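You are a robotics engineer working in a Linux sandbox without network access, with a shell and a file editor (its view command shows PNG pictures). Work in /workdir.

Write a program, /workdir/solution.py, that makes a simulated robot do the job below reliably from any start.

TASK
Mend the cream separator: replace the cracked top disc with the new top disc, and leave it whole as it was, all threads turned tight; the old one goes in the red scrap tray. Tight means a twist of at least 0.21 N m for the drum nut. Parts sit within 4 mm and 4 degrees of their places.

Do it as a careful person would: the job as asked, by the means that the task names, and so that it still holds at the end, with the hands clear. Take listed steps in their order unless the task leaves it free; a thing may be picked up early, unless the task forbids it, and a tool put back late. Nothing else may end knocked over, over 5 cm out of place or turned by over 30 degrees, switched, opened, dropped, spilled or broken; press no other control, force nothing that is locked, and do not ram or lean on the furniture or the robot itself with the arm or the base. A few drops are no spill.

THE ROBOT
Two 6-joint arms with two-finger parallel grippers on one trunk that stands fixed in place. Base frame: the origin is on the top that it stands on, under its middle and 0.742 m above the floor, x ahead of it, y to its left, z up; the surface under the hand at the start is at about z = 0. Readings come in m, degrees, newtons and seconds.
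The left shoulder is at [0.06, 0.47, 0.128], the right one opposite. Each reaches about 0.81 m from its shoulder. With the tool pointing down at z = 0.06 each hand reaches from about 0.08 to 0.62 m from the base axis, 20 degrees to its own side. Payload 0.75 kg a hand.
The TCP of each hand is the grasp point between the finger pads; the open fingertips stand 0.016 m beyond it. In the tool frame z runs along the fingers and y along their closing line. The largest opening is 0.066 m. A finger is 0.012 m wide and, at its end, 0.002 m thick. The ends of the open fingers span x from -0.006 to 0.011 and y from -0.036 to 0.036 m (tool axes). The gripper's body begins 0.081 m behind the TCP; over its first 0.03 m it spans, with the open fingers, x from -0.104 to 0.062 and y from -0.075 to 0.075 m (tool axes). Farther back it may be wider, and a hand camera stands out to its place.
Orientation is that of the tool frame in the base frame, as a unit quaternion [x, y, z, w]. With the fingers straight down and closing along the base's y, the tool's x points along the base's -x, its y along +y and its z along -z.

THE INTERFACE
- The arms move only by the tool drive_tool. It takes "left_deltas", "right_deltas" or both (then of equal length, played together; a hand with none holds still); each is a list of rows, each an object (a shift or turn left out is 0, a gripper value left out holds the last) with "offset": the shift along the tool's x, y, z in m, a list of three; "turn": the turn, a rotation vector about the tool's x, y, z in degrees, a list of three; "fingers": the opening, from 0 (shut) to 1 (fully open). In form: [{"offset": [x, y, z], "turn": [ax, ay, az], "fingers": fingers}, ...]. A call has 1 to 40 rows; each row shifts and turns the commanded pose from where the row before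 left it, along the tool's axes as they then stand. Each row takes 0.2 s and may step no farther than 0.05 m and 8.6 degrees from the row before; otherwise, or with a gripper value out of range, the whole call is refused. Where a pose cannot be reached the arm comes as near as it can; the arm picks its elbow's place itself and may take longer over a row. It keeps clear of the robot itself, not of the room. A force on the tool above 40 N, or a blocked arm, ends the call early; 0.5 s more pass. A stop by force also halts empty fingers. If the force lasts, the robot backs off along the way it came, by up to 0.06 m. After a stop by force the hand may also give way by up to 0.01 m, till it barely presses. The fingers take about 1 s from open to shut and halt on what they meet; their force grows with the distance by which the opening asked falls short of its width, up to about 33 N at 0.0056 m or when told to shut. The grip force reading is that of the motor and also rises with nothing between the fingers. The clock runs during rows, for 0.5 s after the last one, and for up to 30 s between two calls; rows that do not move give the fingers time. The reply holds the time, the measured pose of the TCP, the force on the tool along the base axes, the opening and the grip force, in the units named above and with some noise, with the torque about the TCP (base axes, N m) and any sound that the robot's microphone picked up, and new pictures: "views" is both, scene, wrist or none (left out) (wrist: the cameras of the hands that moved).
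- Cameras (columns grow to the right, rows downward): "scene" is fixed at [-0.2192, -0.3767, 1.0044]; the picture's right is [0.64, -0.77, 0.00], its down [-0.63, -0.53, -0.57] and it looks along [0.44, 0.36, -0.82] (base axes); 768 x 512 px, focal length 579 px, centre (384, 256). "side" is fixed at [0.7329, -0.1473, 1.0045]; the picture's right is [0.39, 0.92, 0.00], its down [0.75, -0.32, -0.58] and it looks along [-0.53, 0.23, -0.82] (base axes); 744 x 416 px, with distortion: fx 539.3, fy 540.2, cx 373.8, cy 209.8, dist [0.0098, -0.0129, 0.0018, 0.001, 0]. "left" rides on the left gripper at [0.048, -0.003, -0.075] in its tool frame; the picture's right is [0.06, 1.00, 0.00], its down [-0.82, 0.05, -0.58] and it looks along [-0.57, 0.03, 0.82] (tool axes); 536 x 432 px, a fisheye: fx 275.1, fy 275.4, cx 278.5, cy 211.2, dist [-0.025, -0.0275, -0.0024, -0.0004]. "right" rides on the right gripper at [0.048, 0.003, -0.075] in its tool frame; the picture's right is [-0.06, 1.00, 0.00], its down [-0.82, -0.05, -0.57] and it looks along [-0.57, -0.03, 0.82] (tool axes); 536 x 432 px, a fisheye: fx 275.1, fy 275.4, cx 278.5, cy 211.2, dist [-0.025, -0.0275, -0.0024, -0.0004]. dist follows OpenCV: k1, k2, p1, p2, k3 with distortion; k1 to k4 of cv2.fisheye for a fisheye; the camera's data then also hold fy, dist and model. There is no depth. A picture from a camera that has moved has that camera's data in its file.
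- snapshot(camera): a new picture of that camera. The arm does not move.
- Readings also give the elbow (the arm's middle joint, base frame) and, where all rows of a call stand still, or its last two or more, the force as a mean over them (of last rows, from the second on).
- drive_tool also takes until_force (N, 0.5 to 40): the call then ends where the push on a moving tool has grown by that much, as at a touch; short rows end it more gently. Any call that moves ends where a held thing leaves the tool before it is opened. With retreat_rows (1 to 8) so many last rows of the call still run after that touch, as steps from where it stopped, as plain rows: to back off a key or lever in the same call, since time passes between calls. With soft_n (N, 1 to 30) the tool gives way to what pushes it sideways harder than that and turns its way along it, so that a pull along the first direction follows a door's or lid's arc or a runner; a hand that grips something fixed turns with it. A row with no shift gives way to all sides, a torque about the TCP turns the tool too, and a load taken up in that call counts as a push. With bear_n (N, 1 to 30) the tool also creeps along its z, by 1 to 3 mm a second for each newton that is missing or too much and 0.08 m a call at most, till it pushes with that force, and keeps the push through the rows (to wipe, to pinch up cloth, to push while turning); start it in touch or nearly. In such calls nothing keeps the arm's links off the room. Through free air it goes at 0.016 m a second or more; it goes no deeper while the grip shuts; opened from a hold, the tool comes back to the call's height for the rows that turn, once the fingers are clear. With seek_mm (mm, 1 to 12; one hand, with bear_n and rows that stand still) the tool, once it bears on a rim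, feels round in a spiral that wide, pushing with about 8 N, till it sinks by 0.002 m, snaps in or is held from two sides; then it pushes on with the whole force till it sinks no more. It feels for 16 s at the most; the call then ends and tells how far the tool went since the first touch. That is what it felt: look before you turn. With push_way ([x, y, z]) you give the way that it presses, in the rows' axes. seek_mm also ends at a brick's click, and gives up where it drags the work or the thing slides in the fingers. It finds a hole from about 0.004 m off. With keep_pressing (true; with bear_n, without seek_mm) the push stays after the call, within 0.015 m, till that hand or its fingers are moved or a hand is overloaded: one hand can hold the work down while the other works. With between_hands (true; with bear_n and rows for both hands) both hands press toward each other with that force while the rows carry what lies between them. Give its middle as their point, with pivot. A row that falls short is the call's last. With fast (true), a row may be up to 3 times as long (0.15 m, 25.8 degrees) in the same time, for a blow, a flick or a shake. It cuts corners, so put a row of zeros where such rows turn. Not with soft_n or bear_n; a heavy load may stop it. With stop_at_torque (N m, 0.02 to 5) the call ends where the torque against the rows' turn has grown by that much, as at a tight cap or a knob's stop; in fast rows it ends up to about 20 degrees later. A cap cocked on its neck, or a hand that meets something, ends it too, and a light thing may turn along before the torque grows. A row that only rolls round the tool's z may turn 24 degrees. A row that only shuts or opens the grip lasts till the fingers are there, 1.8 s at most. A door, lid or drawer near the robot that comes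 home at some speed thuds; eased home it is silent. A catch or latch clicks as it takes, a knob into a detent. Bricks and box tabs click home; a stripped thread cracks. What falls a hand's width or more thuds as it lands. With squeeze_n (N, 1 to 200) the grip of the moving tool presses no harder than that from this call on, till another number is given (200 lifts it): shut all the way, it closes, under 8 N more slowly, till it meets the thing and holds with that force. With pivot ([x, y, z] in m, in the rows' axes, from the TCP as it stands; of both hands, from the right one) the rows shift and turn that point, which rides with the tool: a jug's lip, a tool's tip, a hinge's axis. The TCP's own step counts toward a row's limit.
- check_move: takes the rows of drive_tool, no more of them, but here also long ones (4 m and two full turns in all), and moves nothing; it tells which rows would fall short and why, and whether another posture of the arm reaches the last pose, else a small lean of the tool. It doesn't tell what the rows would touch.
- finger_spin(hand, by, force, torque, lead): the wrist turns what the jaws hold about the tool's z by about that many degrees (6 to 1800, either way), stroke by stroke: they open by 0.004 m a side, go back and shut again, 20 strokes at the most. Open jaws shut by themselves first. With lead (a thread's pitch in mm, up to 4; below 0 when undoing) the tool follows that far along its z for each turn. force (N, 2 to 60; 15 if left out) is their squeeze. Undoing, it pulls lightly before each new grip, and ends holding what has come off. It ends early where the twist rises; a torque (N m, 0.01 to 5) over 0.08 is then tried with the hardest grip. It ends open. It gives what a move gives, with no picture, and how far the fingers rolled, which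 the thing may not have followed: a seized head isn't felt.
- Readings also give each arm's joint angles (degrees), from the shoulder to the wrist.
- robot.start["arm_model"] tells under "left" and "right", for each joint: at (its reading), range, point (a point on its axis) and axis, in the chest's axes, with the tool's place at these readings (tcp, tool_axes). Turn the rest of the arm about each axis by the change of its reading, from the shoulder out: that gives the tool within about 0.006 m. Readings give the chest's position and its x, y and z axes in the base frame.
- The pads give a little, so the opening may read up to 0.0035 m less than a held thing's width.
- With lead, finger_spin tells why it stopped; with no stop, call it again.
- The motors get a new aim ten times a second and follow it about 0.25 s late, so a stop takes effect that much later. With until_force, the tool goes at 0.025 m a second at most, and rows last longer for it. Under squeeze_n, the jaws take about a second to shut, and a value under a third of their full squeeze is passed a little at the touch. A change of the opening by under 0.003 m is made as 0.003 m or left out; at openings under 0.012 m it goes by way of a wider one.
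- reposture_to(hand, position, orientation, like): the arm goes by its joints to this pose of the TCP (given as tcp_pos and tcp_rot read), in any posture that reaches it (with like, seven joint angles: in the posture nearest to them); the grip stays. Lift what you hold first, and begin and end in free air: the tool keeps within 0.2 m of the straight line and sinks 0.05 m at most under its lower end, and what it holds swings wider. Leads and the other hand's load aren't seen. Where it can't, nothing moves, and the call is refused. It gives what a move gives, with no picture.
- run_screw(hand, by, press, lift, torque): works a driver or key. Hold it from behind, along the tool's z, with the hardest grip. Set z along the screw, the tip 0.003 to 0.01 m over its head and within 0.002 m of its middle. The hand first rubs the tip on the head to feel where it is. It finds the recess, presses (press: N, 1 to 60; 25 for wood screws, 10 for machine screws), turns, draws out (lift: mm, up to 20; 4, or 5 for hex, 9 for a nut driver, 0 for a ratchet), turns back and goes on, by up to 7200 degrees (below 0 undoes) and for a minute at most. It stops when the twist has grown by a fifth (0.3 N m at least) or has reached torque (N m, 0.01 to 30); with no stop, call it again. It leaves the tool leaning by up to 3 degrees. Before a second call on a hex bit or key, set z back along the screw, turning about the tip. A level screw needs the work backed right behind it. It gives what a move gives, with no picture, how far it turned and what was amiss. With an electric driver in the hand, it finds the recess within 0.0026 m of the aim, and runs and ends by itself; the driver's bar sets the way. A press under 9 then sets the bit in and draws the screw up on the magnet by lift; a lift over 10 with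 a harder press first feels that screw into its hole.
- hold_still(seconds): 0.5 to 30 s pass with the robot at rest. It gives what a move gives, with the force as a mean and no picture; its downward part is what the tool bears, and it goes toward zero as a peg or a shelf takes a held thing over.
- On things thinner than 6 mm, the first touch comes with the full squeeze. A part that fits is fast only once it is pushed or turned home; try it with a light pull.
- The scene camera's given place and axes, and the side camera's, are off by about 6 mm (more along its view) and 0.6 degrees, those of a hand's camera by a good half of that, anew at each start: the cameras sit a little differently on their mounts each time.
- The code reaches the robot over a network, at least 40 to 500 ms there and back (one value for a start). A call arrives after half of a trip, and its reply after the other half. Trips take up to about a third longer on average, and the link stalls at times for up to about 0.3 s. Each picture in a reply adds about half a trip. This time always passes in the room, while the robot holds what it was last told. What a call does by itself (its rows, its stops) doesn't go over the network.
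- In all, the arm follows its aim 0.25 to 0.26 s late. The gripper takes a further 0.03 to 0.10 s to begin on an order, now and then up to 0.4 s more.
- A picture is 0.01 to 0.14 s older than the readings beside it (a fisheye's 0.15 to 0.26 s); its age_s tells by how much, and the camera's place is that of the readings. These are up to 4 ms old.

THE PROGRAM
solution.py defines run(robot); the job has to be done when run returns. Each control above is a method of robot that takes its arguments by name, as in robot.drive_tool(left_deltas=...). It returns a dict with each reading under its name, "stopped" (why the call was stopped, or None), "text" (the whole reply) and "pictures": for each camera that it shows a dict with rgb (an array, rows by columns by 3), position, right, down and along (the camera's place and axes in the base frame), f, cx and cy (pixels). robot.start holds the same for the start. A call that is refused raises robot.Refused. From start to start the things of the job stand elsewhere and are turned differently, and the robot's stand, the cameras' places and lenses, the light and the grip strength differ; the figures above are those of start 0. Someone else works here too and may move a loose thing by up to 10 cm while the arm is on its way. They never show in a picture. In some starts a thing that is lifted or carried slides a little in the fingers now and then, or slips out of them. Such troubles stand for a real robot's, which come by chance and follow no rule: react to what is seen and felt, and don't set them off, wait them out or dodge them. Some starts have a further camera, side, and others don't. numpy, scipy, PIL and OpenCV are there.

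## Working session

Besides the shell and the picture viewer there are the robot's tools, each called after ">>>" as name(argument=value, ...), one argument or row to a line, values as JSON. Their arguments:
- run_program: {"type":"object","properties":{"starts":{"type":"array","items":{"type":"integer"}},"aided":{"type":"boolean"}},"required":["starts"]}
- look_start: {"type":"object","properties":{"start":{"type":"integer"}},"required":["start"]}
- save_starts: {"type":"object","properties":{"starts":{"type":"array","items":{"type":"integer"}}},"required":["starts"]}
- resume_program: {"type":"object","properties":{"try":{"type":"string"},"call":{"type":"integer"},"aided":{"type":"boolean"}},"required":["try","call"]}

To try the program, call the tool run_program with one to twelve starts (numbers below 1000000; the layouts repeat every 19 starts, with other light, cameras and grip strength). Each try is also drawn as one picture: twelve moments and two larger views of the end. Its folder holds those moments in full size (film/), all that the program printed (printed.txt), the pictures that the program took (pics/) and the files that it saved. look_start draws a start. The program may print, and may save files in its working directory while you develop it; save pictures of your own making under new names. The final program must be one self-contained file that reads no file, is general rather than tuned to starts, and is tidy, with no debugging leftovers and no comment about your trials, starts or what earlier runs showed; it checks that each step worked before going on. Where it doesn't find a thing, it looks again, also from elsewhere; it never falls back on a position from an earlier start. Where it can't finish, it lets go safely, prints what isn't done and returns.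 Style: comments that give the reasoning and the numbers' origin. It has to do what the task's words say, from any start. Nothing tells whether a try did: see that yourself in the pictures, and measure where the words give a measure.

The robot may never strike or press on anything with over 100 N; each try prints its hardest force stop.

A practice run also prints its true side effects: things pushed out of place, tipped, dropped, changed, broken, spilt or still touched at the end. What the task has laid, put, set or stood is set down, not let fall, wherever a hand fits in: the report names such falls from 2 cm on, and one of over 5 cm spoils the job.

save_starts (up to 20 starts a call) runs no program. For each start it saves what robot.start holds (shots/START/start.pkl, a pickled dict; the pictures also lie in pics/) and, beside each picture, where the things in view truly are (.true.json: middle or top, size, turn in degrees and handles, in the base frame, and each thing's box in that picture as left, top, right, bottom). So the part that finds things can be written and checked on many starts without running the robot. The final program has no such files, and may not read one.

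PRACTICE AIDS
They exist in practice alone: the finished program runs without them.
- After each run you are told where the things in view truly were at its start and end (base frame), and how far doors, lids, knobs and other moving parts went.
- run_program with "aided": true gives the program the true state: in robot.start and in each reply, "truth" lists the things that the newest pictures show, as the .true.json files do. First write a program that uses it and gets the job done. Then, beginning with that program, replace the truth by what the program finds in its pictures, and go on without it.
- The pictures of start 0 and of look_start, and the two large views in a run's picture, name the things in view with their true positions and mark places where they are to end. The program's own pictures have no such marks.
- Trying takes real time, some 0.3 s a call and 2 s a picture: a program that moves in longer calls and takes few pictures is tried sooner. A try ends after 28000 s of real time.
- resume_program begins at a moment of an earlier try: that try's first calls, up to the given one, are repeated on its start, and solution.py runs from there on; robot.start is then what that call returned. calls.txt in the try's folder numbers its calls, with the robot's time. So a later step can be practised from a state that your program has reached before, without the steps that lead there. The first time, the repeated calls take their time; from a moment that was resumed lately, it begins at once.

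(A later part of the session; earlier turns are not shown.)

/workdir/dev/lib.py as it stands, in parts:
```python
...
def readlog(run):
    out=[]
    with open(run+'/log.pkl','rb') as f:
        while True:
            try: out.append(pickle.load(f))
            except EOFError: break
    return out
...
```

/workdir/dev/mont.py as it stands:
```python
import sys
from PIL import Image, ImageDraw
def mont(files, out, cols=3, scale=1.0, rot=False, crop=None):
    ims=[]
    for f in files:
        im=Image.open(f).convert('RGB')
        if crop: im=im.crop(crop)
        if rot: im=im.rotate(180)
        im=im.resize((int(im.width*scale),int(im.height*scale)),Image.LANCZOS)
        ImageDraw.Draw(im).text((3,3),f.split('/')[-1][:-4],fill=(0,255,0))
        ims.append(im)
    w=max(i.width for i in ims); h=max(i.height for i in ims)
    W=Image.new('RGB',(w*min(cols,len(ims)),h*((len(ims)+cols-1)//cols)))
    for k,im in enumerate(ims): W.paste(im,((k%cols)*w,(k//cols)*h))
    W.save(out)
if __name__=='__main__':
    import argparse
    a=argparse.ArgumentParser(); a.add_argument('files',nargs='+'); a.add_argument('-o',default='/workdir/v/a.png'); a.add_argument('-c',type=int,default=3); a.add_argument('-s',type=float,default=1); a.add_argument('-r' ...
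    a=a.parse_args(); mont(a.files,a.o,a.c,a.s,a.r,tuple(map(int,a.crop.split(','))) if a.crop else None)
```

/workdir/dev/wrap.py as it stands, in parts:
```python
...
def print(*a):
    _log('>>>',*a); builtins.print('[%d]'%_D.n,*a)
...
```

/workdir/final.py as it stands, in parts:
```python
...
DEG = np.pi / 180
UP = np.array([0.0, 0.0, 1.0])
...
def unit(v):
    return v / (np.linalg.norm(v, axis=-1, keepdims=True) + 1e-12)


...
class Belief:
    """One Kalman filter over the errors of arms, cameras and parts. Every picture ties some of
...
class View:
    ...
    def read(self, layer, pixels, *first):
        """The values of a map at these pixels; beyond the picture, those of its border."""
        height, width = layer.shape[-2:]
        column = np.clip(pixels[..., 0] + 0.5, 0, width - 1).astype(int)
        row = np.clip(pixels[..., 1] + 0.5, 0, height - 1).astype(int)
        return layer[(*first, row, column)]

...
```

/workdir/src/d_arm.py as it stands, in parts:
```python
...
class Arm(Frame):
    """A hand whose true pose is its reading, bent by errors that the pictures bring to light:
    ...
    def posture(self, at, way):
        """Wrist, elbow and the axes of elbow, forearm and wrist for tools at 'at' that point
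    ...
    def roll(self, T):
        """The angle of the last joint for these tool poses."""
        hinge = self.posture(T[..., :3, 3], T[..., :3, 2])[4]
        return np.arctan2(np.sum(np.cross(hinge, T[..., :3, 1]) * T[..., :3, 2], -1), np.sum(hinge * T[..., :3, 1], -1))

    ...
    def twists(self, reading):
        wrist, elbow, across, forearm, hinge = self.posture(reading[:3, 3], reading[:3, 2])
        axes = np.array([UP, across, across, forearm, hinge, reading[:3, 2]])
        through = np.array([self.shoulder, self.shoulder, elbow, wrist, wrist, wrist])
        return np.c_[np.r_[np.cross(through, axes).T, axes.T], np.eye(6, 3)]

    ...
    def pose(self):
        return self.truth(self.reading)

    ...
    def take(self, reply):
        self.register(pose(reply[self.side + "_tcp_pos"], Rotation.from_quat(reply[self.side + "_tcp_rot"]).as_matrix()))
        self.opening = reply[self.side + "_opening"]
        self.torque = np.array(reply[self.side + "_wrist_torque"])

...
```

```bash
cd /workdir; cat > dev/t10.py <<'EOF'
exec(open('/workdir/dev/lib.py').read())
def joints(a,T):
    w,e,across,fore,hinge=a.posture(T[:3,3],T[:3,2]); sp=w-a.shoulder; up=unit(e-a.shoulder)
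    ang=lambda u,v,ax: np.arctan2(np.cross(u,v)@ax,u@v)
    return np.array([np.arctan2(sp[1],sp[0]),ang(UP,up,across),ang(up,fore,across),ang(across,hinge,fore),ang(fore,T[:3,2],hinge),a.roll(T)])/DEG
def load(run,side):
    log=readlog('/workdir/runs/'+run)
    class R: start=log[0][2]
    a=Arm(R,Belief(),side); C=a.reading.copy(); out=[]
    for n,(kind,k,rep) in enumerate(log):
        if kind!='drive' or side+'_deltas' not in k: continue
        path=[]
        for r in k[side+'_deltas']: C=C@pose(r.get('offset',[0,0,0]),np.array(r.get('turn',[0,0,0]))*DEG); path.append(joints(a,C))
        a.take(rep)
        if rep['stopped']: C=a.reading.copy()
        W=np.r_[rep[side+'_wrist_force'],rep[side+'_wrist_torque']]; W[3:]+=np.cross(a.reading[:3,3],W[:3])
        out.append(dict(n=n,c=joints(a,C),q=joints(a,a.reading),tau=-(W@a.twists(a.reading)[:,:6]),stop=rep['stopped'],op=a.opening,path=np.array(path),p=a.reading[:3,3]))
    return out
if __name__=='__main__':
    o=load(sys.argv[1],sys.argv[2]); np.set_printoptions(formatter={'float':'{:5.2f}'.format})
    for p,x in zip(o,o[1:]):
        if int(sys.argv[3])<=x['n']<=int(sys.argv[4]): print(x['n'],'dc',(x['c']-p['c'])[:5],'dq',(x['q']-p['q'])[:5],'c-q',(x['c']-x['q'])[:5],'tau',x['tau'][:5],x['stop'] or '')
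EOF
python dev/t10.py 014_start1 right 137 256
```

```text
137 dc [ 0.00  0.00  0.00  0.00  0.00] dq [-0.06  0.01 -0.08  0.14 -0.15] c-q [ 0.34 -0.44 -0.45 -0.51  0.04] tau [-0.19  0.17  0.22 -0.10 -0.00] 
138 dc [30.10 37.54 -55.39  1.44 21.15] dq [30.51 37.06 -55.13  0.60 20.88] c-q [-0.07  0.03 -0.70  0.33  0.31] tau [-0.07 -0.56 -1.36 -0.03 -1.16] 
140 dc [-0.66 -1.23  4.85  2.22 -3.16] dq [-0.64  0.12  4.42  2.38 -3.12] c-q [-0.09 -1.31 -0.27  0.17  0.27] tau [ 0.34  0.29  1.34  0.09  1.24] 
141 dc [-0.04 -1.33  0.29 -0.15  0.05] dq [ 0.01 -1.39  0.47 -0.06 -0.26] c-q [-0.14 -1.25 -0.46  0.08  0.58] tau [ 0.08  0.47  1.31 -0.01  1.09] 
143 dc [-0.05 -0.63  4.34 -0.07 -3.56] dq [-0.02 -0.41  3.97  0.03 -3.34] c-q [-0.17 -1.46 -0.09 -0.03  0.36] tau [-0.00  0.36  1.35 -0.05  1.14] 
144 dc [-0.00 -0.00 -0.00 -0.30  0.18] dq [-0.02 -0.01  0.01 -0.42  0.23] c-q [-0.15 -1.45 -0.10  0.09  0.31] tau [ 0.26 -0.50 -0.06  0.10  0.30] 
146 dc [ 0.00 -0.00  0.00  0.22 -0.19] dq [ 0.02 -0.12 -0.09  0.00  0.22] c-q [-0.17 -1.33 -0.00  0.31 -0.10] tau [ 0.12 -0.68 -0.74  0.07 -0.32] 
147 dc [-0.11 -0.10  0.44  0.49 -0.60] dq [-0.01  0.07 -0.19  0.25  0.18] c-q [-0.28 -1.50  0.62  0.55 -0.87] tau [-0.25 -0.37 -0.25 -0.11 -0.08] 
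148 dc [-0.10 -0.16  0.60  0.23 -0.77] dq [-0.19 -0.19  0.65  0.48 -1.39] c-q [-0.19 -1.46  0.58  0.30 -0.26] tau [-0.39  0.36  1.39 -0.15  1.18] 
149 dc [ 0.09  0.03 -0.04 -0.27  0.61] dq [-0.02 -0.01  0.52 -0.03 -0.14] c-q [-0.08 -1.42  0.02  0.06  0.49] tau [ 0.13  0.73  1.51 -0.03  1.12] 
150 dc [ 0.12  0.05 -0.58 -0.26  0.76] dq [ 0.03 -0.05 -0.01 -0.20  1.18] c-q [ 0.02 -1.31 -0.54 -0.00  0.07] tau [ 0.02 -1.14 -0.60  0.02  0.09] 
151 dc [ 0.10  0.11 -0.57 -0.08 -0.42] dq [ 0.11 -0.05 -1.21 -0.19  0.01] c-q [ 0.01 -1.15  0.11  0.11 -0.35] tau [-0.23 -0.25 -0.15 -0.12 -0.04] 
152 dc [ 0.00  0.17  0.62  0.09 -0.42] dq [ 0.02  0.12  0.05  0.03 -0.53] c-q [-0.01 -1.10  0.68  0.17 -0.23] tau [-0.05 -0.31  0.05  0.01  0.26] 
154 dc [ 0.01  0.11  0.55  0.08  0.09] dq [-0.03 -0.04  0.78  0.03 -0.16] c-q [ 0.03 -0.95  0.44  0.22  0.01] tau [ 0.09  0.38  0.62 -0.02  0.43] 
156 dc [ 0.00  0.00  0.00  0.00  0.00] dq [-0.06 -0.11  0.02 -0.03  0.46] c-q [ 0.09 -0.84  0.42  0.25 -0.44] tau [-0.01  0.41  0.41  0.11  0.14] 
157 dc [-0.01  0.03 -0.33  0.00  0.30] dq [ 0.02 -0.03 -0.10  0.19 -0.09] c-q [ 0.06 -0.78  0.19  0.07 -0.06] tau [ 0.90  1.06  1.12  0.07  0.51] 
159 dc [ 0.00  0.00  0.00  0.00  0.00] dq [ 0.02 -0.08  0.22 -0.16 -0.30] c-q [ 0.04 -0.70 -0.03  0.23  0.25] tau [ 0.17  0.74  1.08  0.00  0.62] 
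160 dc [ 0.00  0.00  0.00  0.00  0.00] dq [ 0.01  0.05 -0.34  0.16  0.44] c-q [ 0.03 -0.75  0.31  0.07 -0.20] tau [ 0.28  0.18 -0.59  0.10 -0.69] 
161 dc [ 0.09  0.24 -0.15 -0.42 -0.05] dq [ 0.03  0.01 -0.11 -0.16 -0.05] c-q [ 0.10 -0.52  0.27 -0.20 -0.19] tau [ 0.06 -0.62 -1.35  0.07 -1.01] 
162 dc [ 0.06  0.23 -0.04 -0.27  0.00] dq [ 0.03  0.10 -0.19 -0.53 -0.13] c-q [ 0.13 -0.39  0.42  0.07 -0.06] tau [-0.16 -0.04 -0.08 -0.08 -0.11] 
163 dc [ 0.03  0.13  0.14  0.26  0.14] dq [ 0.03 -0.05  0.19  0.00 -0.13] c-q [ 0.14 -0.21  0.38  0.33  0.21] tau [ 0.23  0.47  0.54  0.13  0.25] 
164 dc [ 0.01  0.18 -0.04  0.26  0.27] dq [ 0.04  0.20  0.11  0.34  0.55] c-q [ 0.10 -0.24  0.22  0.26 -0.07] tau [ 0.13 -0.23 -0.78  0.10 -0.63] 
165 dc [-0.04 -0.02 -0.16 -0.07 -0.27] dq [ 0.06  0.12 -0.27  0.00  0.14] c-q [-0.00 -0.38  0.33  0.19 -0.48] tau [ 0.11 -0.07 -1.16  0.03 -1.10] 
166 dc [-0.00 -0.00  0.00 -0.31 -0.31] dq [-0.02 -0.09  0.11 -0.11 -0.47] c-q [ 0.02 -0.29  0.21 -0.01 -0.33] tau [-0.14  0.27 -0.32 -0.09 -0.50] 
167 dc [ 0.00 -0.00  0.00 -0.15  0.04] dq [-0.00  0.04 -0.07  0.00  0.03] c-q [ 0.02 -0.33  0.29 -0.16 -0.32] tau [-0.16 -0.09 -0.46 -0.06 -0.45] 
169 dc [ 0.00  0.00  0.00  0.00  0.00] dq [ 0.12  0.14 -0.12 -0.14 -0.11] c-q [-0.09 -0.47  0.41 -0.02 -0.21] tau [-0.41  0.33 -0.04 -0.23 -0.27] 
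170 dc [-0.01  0.03 -0.33  0.00  0.30] dq [-0.07  0.02 -0.15 -0.29  0.09] c-q [-0.03 -0.46  0.23  0.27  0.01] tau [-0.10 -0.23 -0.00 -0.11  0.11] 
172 dc [ 0.00  0.00  0.00  0.00  0.00] dq [ 0.00  0.03 -0.06  0.00  0.03] c-q [-0.04 -0.49  0.28  0.27 -0.02] tau [-0.30 -0.22 -0.46 -0.10 -0.35] 
173 dc [ 0.00  0.00  0.00  0.00  0.00] dq [-0.02 -0.08  0.21  0.02 -0.19] c-q [-0.02 -0.41  0.07  0.25  0.17] tau [ 0.04  0.34  0.51 -0.04  0.28] 
174 dc [-0.12 -0.26 -0.00  0.57  0.41] dq [-0.00  0.09  0.11  0.52  0.43] c-q [-0.14 -0.76 -0.04  0.31  0.15] tau [ 0.07 -0.01  0.20  0.08  0.17] 
175 dc [-0.12 -0.34 -0.12  0.06 -0.01] dq [-0.00  0.00 -0.48  0.00  0.48] c-q [-0.26 -1.11  0.33  0.36 -0.34] tau [-0.40 -0.62 -1.10 -0.10 -0.73] 
176 dc [-0.12 -0.35  0.37  0.06 -0.49] dq [-0.23 -0.01  0.16  0.19 -0.79] c-q [-0.14 -1.45  0.53  0.23 -0.05] tau [-0.10  0.45  1.16 -0.02  0.87] 
177 dc [ 0.12 -0.34  0.20 -0.14  0.30] dq [-0.07  0.01  0.12  0.06  0.10] c-q [ 0.04 -1.79  0.61  0.03  0.15] tau [ 0.16  0.06  1.01  0.08  1.05] 
178 dc [ 0.18 -0.34  0.07 -0.20  0.21] dq [ 0.01 -0.43  0.57 -0.37 -0.16] c-q [ 0.21 -1.70  0.12  0.20  0.52] tau [-0.11  0.27  1.27 -0.07  1.17] 
179 dc [ 0.17  0.09 -0.49  0.17  0.37] dq [ 0.24 -0.05 -0.07 -0.08  0.73] c-q [ 0.14 -1.56 -0.31  0.44  0.16] tau [ 0.31 -1.07 -0.85  0.18 -0.20] 
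180 dc [-0.07  0.15 -0.43  0.25 -0.35] dq [-0.05 -0.06 -0.62  0.50 -0.15] c-q [ 0.12 -1.35 -0.12  0.20 -0.03] tau [-0.47 -0.56 -0.43 -0.12 -0.09] 
182 dc [-0.11  0.29  0.11 -0.02 -0.24] dq [-0.04 -0.03 -0.03  0.08 -0.08] c-q [ 0.04 -1.04  0.01  0.10 -0.18] tau [-0.17 -0.31 -0.29 -0.04 -0.15] 
183 dc [-0.11  0.22  0.23  0.01 -0.13] dq [-0.00  0.06 -0.12 -0.00 -0.42] c-q [-0.06 -0.88  0.36  0.11  0.10] tau [-0.32 -0.02  0.34 -0.11  0.36] 
184 dc [-0.11  0.16  0.36  0.01  0.29] dq [-0.19 -0.17  0.89  0.14 -0.16] c-q [ 0.02 -0.55 -0.17 -0.02  0.55] tau [ 0.14  0.33  0.87  0.04  0.69] 
186 dc [ 0.00 -0.00  0.00  0.11 -0.20] dq [-0.01 -0.03  0.07 -0.00 -0.04] c-q [ 0.02 -0.52 -0.24  0.08  0.39] tau [-0.04 -0.39 -0.40  0.01 -0.15] 
188 dc [ 0.00 -0.00  0.00  0.11 -0.22] dq [-0.01  0.06 -0.40  0.00  0.35] c-q [ 0.03 -0.58  0.17  0.19 -0.18] tau [ 0.01 -0.65 -1.36  0.06 -0.97] 
189 dc [ 0.07  0.30 -0.19 -0.06  0.10] dq [-0.01  0.17 -0.47  0.00  0.30] c-q [ 0.11 -0.45  0.45  0.13 -0.39] tau [ 0.05 -0.40 -0.99  0.07 -0.77] 
190 dc [ 0.08  0.13  0.28 -0.07 -0.20] dq [ 0.01  0.02 -0.02 -0.03 -0.11] c-q [ 0.18 -0.35  0.75  0.09 -0.47] tau [-0.21  0.45  0.12 -0.10 -0.16] 
191 dc [ 0.07  0.11  0.29 -0.05 -0.08] dq [ 0.08 -0.03  1.10  0.02 -0.96] c-q [ 0.17 -0.21 -0.06  0.02  0.41] tau [-0.08  0.11  0.56 -0.03  0.45] 
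192 dc [-0.01  0.14 -0.82 -0.08  0.89] dq [-0.02  0.31 -1.04 -0.08  1.34] c-q [ 0.18 -0.38  0.16  0.01 -0.05] tau [-0.11 -0.58 -1.28 -0.04 -0.94] 
193 dc [ 0.00 -0.00  0.00  0.04 -0.23] dq [ 0.01  0.03 -0.07  0.00  0.04] c-q [ 0.18 -0.41  0.23  0.05 -0.32] tau [ 0.47 -0.82 -1.56  0.20 -1.09] 
194 dc [ 0.00 -0.00  0.00  0.03 -0.21] dq [ 0.15  0.09 -0.14 -0.20 -0.26] c-q [ 0.03 -0.50  0.37  0.28 -0.27] tau [ 0.20  0.11 -0.24  0.07 -0.35] 
196 dc [ 0.00  0.00  0.00  0.00  0.00] dq [-0.01  0.18 -0.24  0.00  0.06] c-q [ 0.05 -0.68  0.61  0.28 -0.33] tau [ 0.55  0.71 -0.38  0.17 -0.78] 
197 dc [-0.01  0.03 -0.34  0.00  0.30] dq [-0.15 -0.08 -0.04  0.11  0.07] c-q [ 0.18 -0.56  0.31  0.17 -0.09] tau [ 0.08  1.21  0.61  0.02 -0.19] 
199 dc [ 0.00  0.00  0.00  0.00  0.00] dq [ 0.11  0.01 -0.06 -0.00  0.05] c-q [ 0.07 -0.57  0.37  0.17 -0.14] tau [ 0.19 -0.55 -0.96  0.07 -0.64] 
200 dc [ 0.00  0.00  0.00  0.00  0.00] dq [-0.01  0.05  0.05  0.11 -0.16] c-q [ 0.09 -0.63  0.32  0.07  0.02] tau [ 0.32 -0.25 -0.18  0.12 -0.09] 
201 dc [ 0.03 -0.38  0.32 -0.33  0.08] dq [ 0.06 -0.06  0.06 -0.38  0.37] c-q [ 0.06 -0.95  0.58  0.12 -0.27] tau [ 0.45 -0.61 -0.79  0.17 -0.44] 
202 dc [-0.03 -0.32  0.26  0.05 -0.29] dq [-0.01  0.06  0.22 -0.03 -0.37] c-q [ 0.04 -1.34  0.62  0.20 -0.18] tau [ 0.19  0.21  0.67  0.08  0.54] 
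203 dc [-0.02 -0.38  0.04  0.08  0.09] dq [-0.02 -0.02  0.23  0.11 -0.24] c-q [ 0.04 -1.70  0.43  0.17  0.14] tau [ 0.28  0.31  0.87  0.08  0.70] 
204 dc [ 0.00 -0.36 -0.20 -0.03  0.33] dq [ 0.02 -0.08 -0.09 -0.05  0.42] c-q [ 0.02 -1.98  0.32  0.19  0.05] tau [ 0.03 -0.40  0.23  0.05  0.53] 
205 dc [-0.02 -0.28 -0.11  0.02 -0.09] dq [ 0.01 -0.43 -0.05  0.03  0.11] c-q [-0.01 -1.83  0.26  0.18 -0.15] tau [-0.19 -0.16  0.80 -0.08  0.88] 
206 dc [-0.02  0.15 -0.06 -0.01 -0.20] dq [-0.03 -0.07  0.07  0.08 -0.14] c-q [ 0.00 -1.60  0.13  0.10 -0.21] tau [ 0.46 -0.25  0.36  0.17  0.47] 
207 dc [ 0.01  0.23 -0.13 -0.09 -0.06] dq [-0.01 -0.07  0.01 -0.03 -0.05] c-q [ 0.02 -1.30 -0.01  0.04 -0.22] tau [ 0.07 -0.21 -0.38  0.08 -0.27] 
209 dc [-0.09  0.41 -0.31  0.25 -0.02] dq [ 0.09  0.04 -0.52 -0.14 -0.07] c-q [-0.16 -0.93  0.20  0.42 -0.17] tau [ 0.05 -0.62 -1.00  0.09 -0.66] 
210 dc [-0.17  0.25  0.36  0.44  0.05] dq [-0.19 -0.11  0.07  0.76 -0.26] c-q [-0.15 -0.57  0.49  0.10  0.14] tau [-0.25  0.42  0.36 -0.11  0.16] 
211 dc [ 0.02  0.34  0.31 -0.33  0.30] dq [ 0.03  0.01  0.30 -0.31  0.34] c-q [-0.16 -0.24  0.50  0.08  0.09] tau [-0.00  0.95  0.65 -0.07  0.13] 
212 dc [-0.01  0.34  0.00 -0.03 -0.04] dq [ 0.03  0.04  0.20 -0.09 -0.10] c-q [-0.20  0.06  0.30  0.13  0.15] tau [ 0.30  0.79  0.41  0.05 -0.07] 
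213 dc [-0.04  0.30 -0.21  0.05  0.07] dq [-0.04  0.26  0.13 -0.06 -0.14] c-q [-0.20  0.10 -0.04  0.24  0.36] tau [ 0.15  0.16 -0.01  0.03 -0.12] 
214 dc [-0.00  0.05 -0.35  0.10  0.22] dq [-0.00  0.22 -0.21  0.11  0.45] c-q [-0.21 -0.07 -0.18  0.22  0.13] tau [-0.18 -0.68 -1.40  0.02 -1.01] 
215 dc [ 0.00 -0.18 -0.14 -0.02 -0.23] dq [ 0.02  0.21 -0.47  0.03 -0.11] c-q [-0.22 -0.46  0.15  0.18  0.00] tau [ 0.30 -0.82 -1.23  0.16 -0.75] 
217 dc [ 0.00  0.00  0.00  0.00  0.00] dq [-0.02  0.09 -0.31  0.03  0.34] c-q [-0.20 -0.55  0.47  0.15 -0.33] tau [-0.12 -0.08 -0.85 -0.07 -0.80] 
218 dc [-0.01  0.04 -0.35  0.00  0.31] dq [-0.08  0.13 -0.46 -0.01  0.42] c-q [-0.13 -0.64  0.58  0.16 -0.44] tau [-0.04  3.68  2.16  0.00 -0.08] 
220 dc [ 0.00  0.00  0.00  0.00  0.00] dq [ 0.00  0.06  0.02 -0.07 -0.47] c-q [-0.13 -0.69  0.56  0.24  0.02] tau [ 0.13 -0.07 -0.31  0.05 -0.24] 
221 dc [ 0.00  0.00  0.00  0.00  0.00] dq [-0.03  0.03  0.77  0.17 -0.24] c-q [-0.11 -0.73 -0.21  0.07  0.26] tau [ 0.68 -0.15 -0.53  0.30 -0.42] 
222 dc [ 0.20 -0.66  0.06 -0.44  0.04] dq [ 0.02  0.01 -0.47 -0.44  0.62] c-q [ 0.07 -1.40  0.32  0.08 -0.32] tau [ 0.30 -0.83 -0.39  0.09  0.08] 
223 dc [ 0.17 -0.68  0.55  0.01 -0.58] dq [ 0.24 -0.05  0.03 -0.11 -0.41] c-q [ 0.00 -2.03  0.84  0.20 -0.49] tau [-0.11 -0.49  0.28 -0.07  0.57] 
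224 dc [-0.07 -0.62  0.49  0.13 -0.16] dq [ 0.01 -0.64  0.42 -0.03 -0.36] c-q [-0.08 -2.00  0.91  0.35 -0.29] tau [ 0.26  0.60  1.62  0.07  1.29] 
225 dc [ 0.00 -0.00  0.00 -0.05  0.26] dq [-0.00 -0.12  0.26  0.06  0.08] c-q [-0.08 -1.89  0.65  0.25 -0.11] tau [-0.19 -0.18  0.68 -0.04  0.86] 
227 dc [ 0.00 -0.00  0.00 -0.05 -0.20] dq [-0.00 -0.06  0.09 -0.00 -0.03] c-q [-0.08 -1.83  0.56  0.20 -0.27] tau [-0.56  0.74  1.68 -0.28  1.26] 
229 dc [ 0.00 -0.00  0.00 -0.05 -0.26] dq [ 0.02 -0.10 -0.02 -0.03  0.01] c-q [-0.10 -1.73  0.58  0.19 -0.54] tau [-0.21 -0.82 -0.75 -0.07 -0.26] 
230 dc [-0.22  0.20 -0.14  0.48  0.01] dq [-0.04 -0.01  0.18  0.36 -0.64] c-q [-0.28 -1.52  0.25  0.31  0.10] tau [-0.06  0.72  1.56 -0.07  1.14] 
231 dc [ 0.00 -0.00 -0.00 -0.33  0.33] dq [-0.02  0.03  0.17 -0.08  0.41] c-q [-0.26 -1.55  0.08  0.06  0.03] tau [ 0.29 -0.11  0.39  0.08  0.51] 
232 dc [-0.16  0.19 -0.51  0.19  0.25] dq [-0.00 -0.11 -0.17 -0.02  0.17] c-q [-0.42 -1.25 -0.26  0.28  0.10] tau [ 0.10 -1.37 -1.05  0.08 -0.23] 
233 dc [ 0.00 -0.00  0.00 -0.17 -0.26] dq [-0.14 -0.08 -0.12 -0.23 -0.20] c-q [-0.28 -1.17 -0.13  0.33  0.04] tau [-0.16 -0.36 -0.39 -0.07 -0.23] 
234 dc [-0.01  0.39 -0.22  0.42  0.29] dq [ 0.02  0.03 -0.14  0.00  0.12] c-q [-0.30 -0.81 -0.21  0.75  0.21] tau [-0.01 -0.37 -0.76  0.04 -0.53] 
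235 dc [-0.02  0.36 -0.08  0.41  0.17] dq [-0.05 -0.02  0.05  0.92 -0.14] c-q [-0.27 -0.43 -0.34  0.24  0.53] tau [-0.50 -0.25 -0.32 -0.13 -0.17] 
237 dc [ 0.06  0.39 -0.09 -0.56  0.22] dq [-0.02  0.10 -0.17 -0.30  0.27] c-q [-0.19 -0.14 -0.26 -0.02  0.48] tau [ 0.09  0.11 -0.30  0.01 -0.38] 
238 dc [ 0.04  0.31  0.01 -0.15  0.06] dq [ 0.01  0.18  0.15 -0.06 -0.07] c-q [-0.16 -0.00 -0.40 -0.11  0.61] tau [-0.44 -0.28 -0.75 -0.14 -0.60] 
240 dc [ 0.00  0.00  0.00  0.00  0.00] dq [ 0.11  0.18 -0.14 -0.39  0.29] c-q [-0.27 -0.18 -0.26  0.28  0.32] tau [ 0.17  1.95  0.80  0.02 -0.38] 
241 dc [-0.01  0.04 -0.35  0.00  0.31] dq [-0.08  0.39 -0.89  0.35  0.84] c-q [-0.20 -0.54  0.28 -0.07 -0.21] tau [-1.04  0.60 -0.48 -0.44 -0.85] 
243 dc [ 0.00  0.00  0.00  0.00  0.00] dq [ 0.04  0.14 -0.26 -0.24  0.20] c-q [-0.23 -0.68  0.53  0.18 -0.41] tau [-0.02 -0.04 -0.24 -0.03 -0.27] 
244 dc [ 0.00 -0.00  0.00 -0.00 -0.00] dq [-0.11 -0.06  0.06  0.01 -0.05] c-q [-0.13 -0.62  0.47  0.17 -0.36] tau [-0.19 -0.37 -0.71 -0.01 -0.50] 
245 dc [ 0.18 -0.58  0.94 -0.15 -0.98] dq [-0.01 -0.05  1.38  0.02 -1.65] c-q [ 0.07 -1.15  0.03  0.00  0.31] tau [ 0.63  0.75  1.19  0.17  0.76] 
246 dc [ 0.20 -0.52 -0.46 -0.17  0.69] dq [ 0.32  0.01 -0.19 -0.44  0.76] c-q [-0.05 -1.68 -0.24  0.28  0.24] tau [ 0.08 -0.77 -0.06  0.03  0.41] 
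247 dc [-0.13 -0.53 -0.27  0.30 -0.06] dq [-0.02 -0.64 -0.08  0.25 -0.14] c-q [-0.16 -1.56 -0.43  0.32  0.32] tau [-0.20 -0.55  0.43 -0.07  0.73] 
248 dc [ 0.00 -0.00  0.00 -0.24 -0.11] dq [-0.01  0.03 -0.15 -0.14  0.04] c-q [-0.15 -1.60 -0.28  0.22  0.17] tau [ 0.08 -0.45 -0.20  0.02  0.07] 
250 dc [ 0.00 -0.00  0.00 -0.00 -0.19] dq [-0.01 -0.07 -0.34  0.06  0.16] c-q [-0.14 -1.53  0.06  0.16 -0.17] tau [-0.05 -0.66 -0.56 -0.04 -0.15] 
251 dc [-0.21  0.11  0.37  0.38 -0.23] dq [-0.08  0.12  0.05  0.13 -0.58] c-q [-0.27 -1.54  0.38  0.40  0.18] tau [-0.09  0.06  1.05 -0.06  1.02] 
252 dc [-0.13 -0.01  0.31  0.23  0.36] dq [-0.30 -0.15  0.25  0.40  0.05] c-q [-0.10 -1.41  0.45  0.23  0.48] tau [-0.28  0.05  0.80 -0.13  0.87] 
253 dc [ 0.18  0.13  0.07 -0.18  0.30] dq [ 0.06 -0.03  0.32 -0.08  0.31] c-q [ 0.02 -1.26  0.19  0.14  0.47] tau [ 0.15  0.26  1.14  0.03  1.00] 
254 dc [ 0.00 -0.00  0.00  0.20 -0.25] dq [ 0.00 -0.04  0.05 -0.00 -0.01] c-q [ 0.01 -1.22  0.15  0.34  0.23] tau [ 0.05  0.59  0.68 -0.04  0.37] 
255 dc [ 0.00 -0.00  0.00  0.19 -0.28] dq [-0.03  0.09 -0.19  0.14  0.18] c-q [ 0.04 -1.31  0.34  0.39 -0.23] tau [ 0.10 -0.31 -0.43  0.07 -0.23] 
256 dc [ 0.00 -0.00  0.00  0.12 -0.29] dq [ 0.01 -0.11  0.16  0.18 -0.70] c-q [ 0.04 -1.20  0.18  0.32  0.17] tau [-0.04 -0.24 -0.17 -0.01 -0.02] 
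```

```bash
cd /workdir; python dev/mont.py runs/014_start1/ov/{0258,0260,0316,0322,0370,0414,0423,0387_scene}*.jpg -s 0.62 -c 3 2>&1 | tail -1 || true; python dev/mont.py runs/014_start1/ov/{0260,0316,0322,0368,0414,0423}*.jpg -s 0.65 -c 3
```

```text
FileNotFoundError: [Errno 2] No such file or directory: 'runs/014_start1/ov/0258*.jpg'
```

View /workdir/v/a.png

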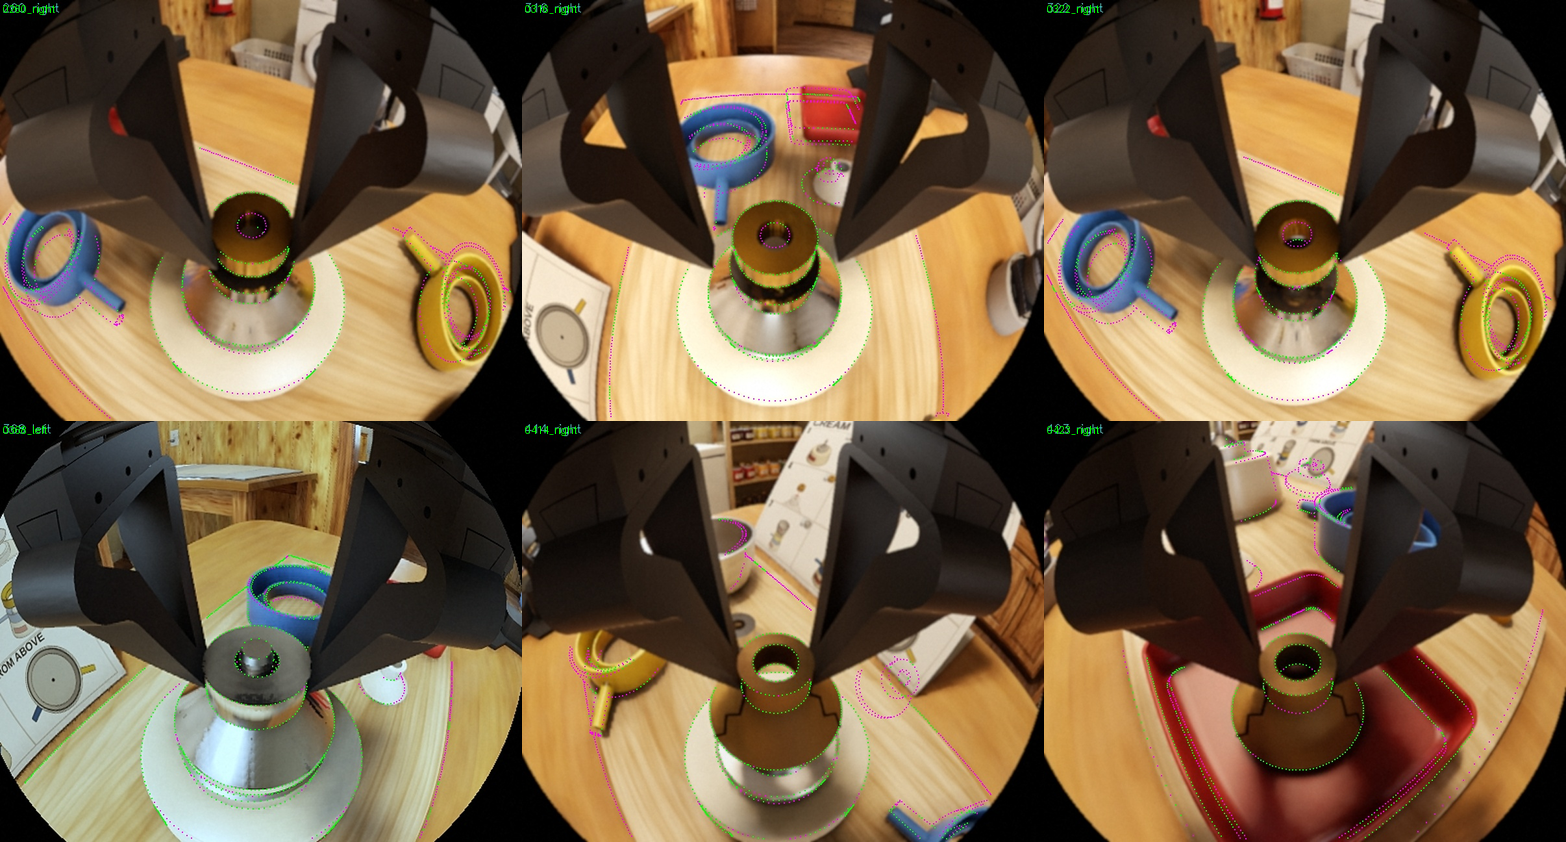

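```bash
cd /workdir; grep -n "FIND\|see fixed False" runs/014_start1/log.txt | cut -c1-330 | tail -n +4; grep "see fixed" runs/014_start1/log.txt | tail -18 | cut -c1-200;  python dev/mont.py runs/014_start1/ov/0387_s*.jpg -s 0.7 -c 2
```

```text
90:      see fixed False 4/0.34/n209/z2.0 bowl [365.5 295.2  12. ] tilt 0.1 yaw 0.1 [err [-3. -2. -0.] tilt 0 yaw -89.0]
281:      see fixed False 11/0.43/n257/z0.6 yellow spout [211.7 210.3  11.7] tilt 0.1 yaw -120.7 [err [-3. -0. -1.] tilt 0 yaw -121.0]
622:      see fixed False 10/0.42/n257/z0.9 yellow spout [212.7 208.6  11.7] tilt 0.1 yaw -120.3 [err [-2. -2. -1.] tilt 0 yaw -121.0]
727:      see fixed False -4/0.17/n83/z1.2 hood [346.  137.6  11.9] tilt 0.1 yaw 0.2 [err [ 0. -1. -0.] tilt 0 yaw -89.0]
728:      see fixed False 4/0.41/n45/z0.7 hood [346.  137.6  11.9] tilt 0.1 yaw 0.2 [err [ 0. -1. -0.] tilt 0 yaw -89.0]
729:      FIND True 8/0.47/n76/z1.0 5/0.42/n65/z1.2 4/0.38/n70/z1.0 1/0.34/n82/z2.5 7/0.45/n77/z1.4 7/0.51/n45/z1.1 8/0.65/n44/z2.5 -1/0.23/n75/z1.1 7/0.54/n45/z1.6 9/0.60/n44/z0.9 -inf/0.00/n3/z0.0 hood [456.3  -0.8  11.1] tilt 21.9 yaw -0.7 [err [ 109. -147.   -2.] tilt 0 yaw -89.0]
      see fixed True 25/0.84/n94/z0.6 tray [ 222.8 -312.7    4.1] tilt 1.6 yaw -89.5 [err [  3. -13.  -8.] tilt 0 yaw -90.0]
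      see fixed True 18/0.85/n48/z0.6 tray [ 222.8 -312.3    4.2] tilt 1.7 yaw -89.5 [err [  3. -13.  -8.] tilt 0 yaw -90.0]
      see fixed True 37/0.73/n197/z0.4 base [306.2  -7.8  11.7] tilt 0.1 yaw -0.4 [err [ 1. -3. -0.] tilt 0 yaw -90.0]
      see fixed True 30/0.79/n104/z0.6 base [306.5  -7.8  11.7] tilt 0.1 yaw -0.3 [err [ 1. -3. -0.] tilt 0 yaw -90.0]
      see fixed True 20/0.88/n54/z0.3 new disc [ 240.4 -173.8    4.8] tilt 1.6 yaw 0.0 [err [  4. -11.  -8.] tilt 0 yaw 148.0]
      see fixed True 14/0.78/n39/z0.2 new disc [ 240.3 -173.8    4.8] tilt 1.6 yaw 0.0 [err [  4. -11.  -8.] tilt 0 yaw 148.0]
      see fixed False -4/0.17/n83/z1.2 hood [346.  137.6  11.9] tilt 0.1 yaw 0.2 [err [ 0. -1. -0.] tilt 0 yaw -89.0]
      see fixed False 4/0.41/n45/z0.7 hood [346.  137.6  11.9] tilt 0.1 yaw 0.2 [err [ 0. -1. -0.] tilt 0 yaw -89.0]
      see fixed True 8/0.73/n21/z0.8 nut [ 396.2 -330.4   12. ] tilt 0.1 yaw 60.1 [err [ 0. -1.  0.] tilt 0 yaw -159.0]
      see fixed True 7/0.64/n23/z0.3 nut [ 396.1 -330.2   12. ] tilt 0.1 yaw 60.1 [err [ 0. -1.  0.] tilt 0 yaw -159.0]
      see fixed True 28/0.76/n187/z0.9 blue spout [ 374.6 -219.3   11.9] tilt 0.1 yaw 93.3 [err [ 1. -3. -0.] tilt 0 yaw 95.0]
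      see fixed True 23/0.79/n100/z1.1 blue spout [ 374.8 -220.    11.9] tilt 0.1 yaw 93.5 [err [ 2. -4. -0.] tilt 0 yaw 95.0]
      see fixed True 18/0.55/n256/z1.3 yellow spout [213.3 208.3  11.7] tilt 0.2 yaw -120.4 [err [-1. -2. -1.] tilt 0 yaw -121.0]
      see fixed True 16/0.58/n126/z0.2 yellow spout [213.3 208.2  11.7] tilt 0.1 yaw -120.3 [err [-1. -2. -1.] tilt 0 yaw -121.0]
      see fixed True 21/0.61/n209/z0.5 bowl [368.8 297.3  12.1] tilt 0.4 yaw 0.3 [err [ 1.  0. -0.] tilt 0 yaw -89.0]
      see fixed True 26/0.82/n107/z0.8 bowl [368.6 297.6  12.1] tilt 0.4 yaw 0.3 [err [ 0.  1. -0.] tilt 0 yaw -89.0]
      see fixed True 25/0.84/n94/z0.6 tray [ 223.3 -312.4    4.2] tilt 1.7 yaw -89.4 [err [  3. -13.  -8.] tilt 0 yaw -90.0]
      see fixed True 17/0.84/n48/z0.6 tray [ 223.2 -312.     4.3] tilt 1.7 yaw -89.4 [err [  3. -12.  -8.] tilt 0 yaw -90.0]
```

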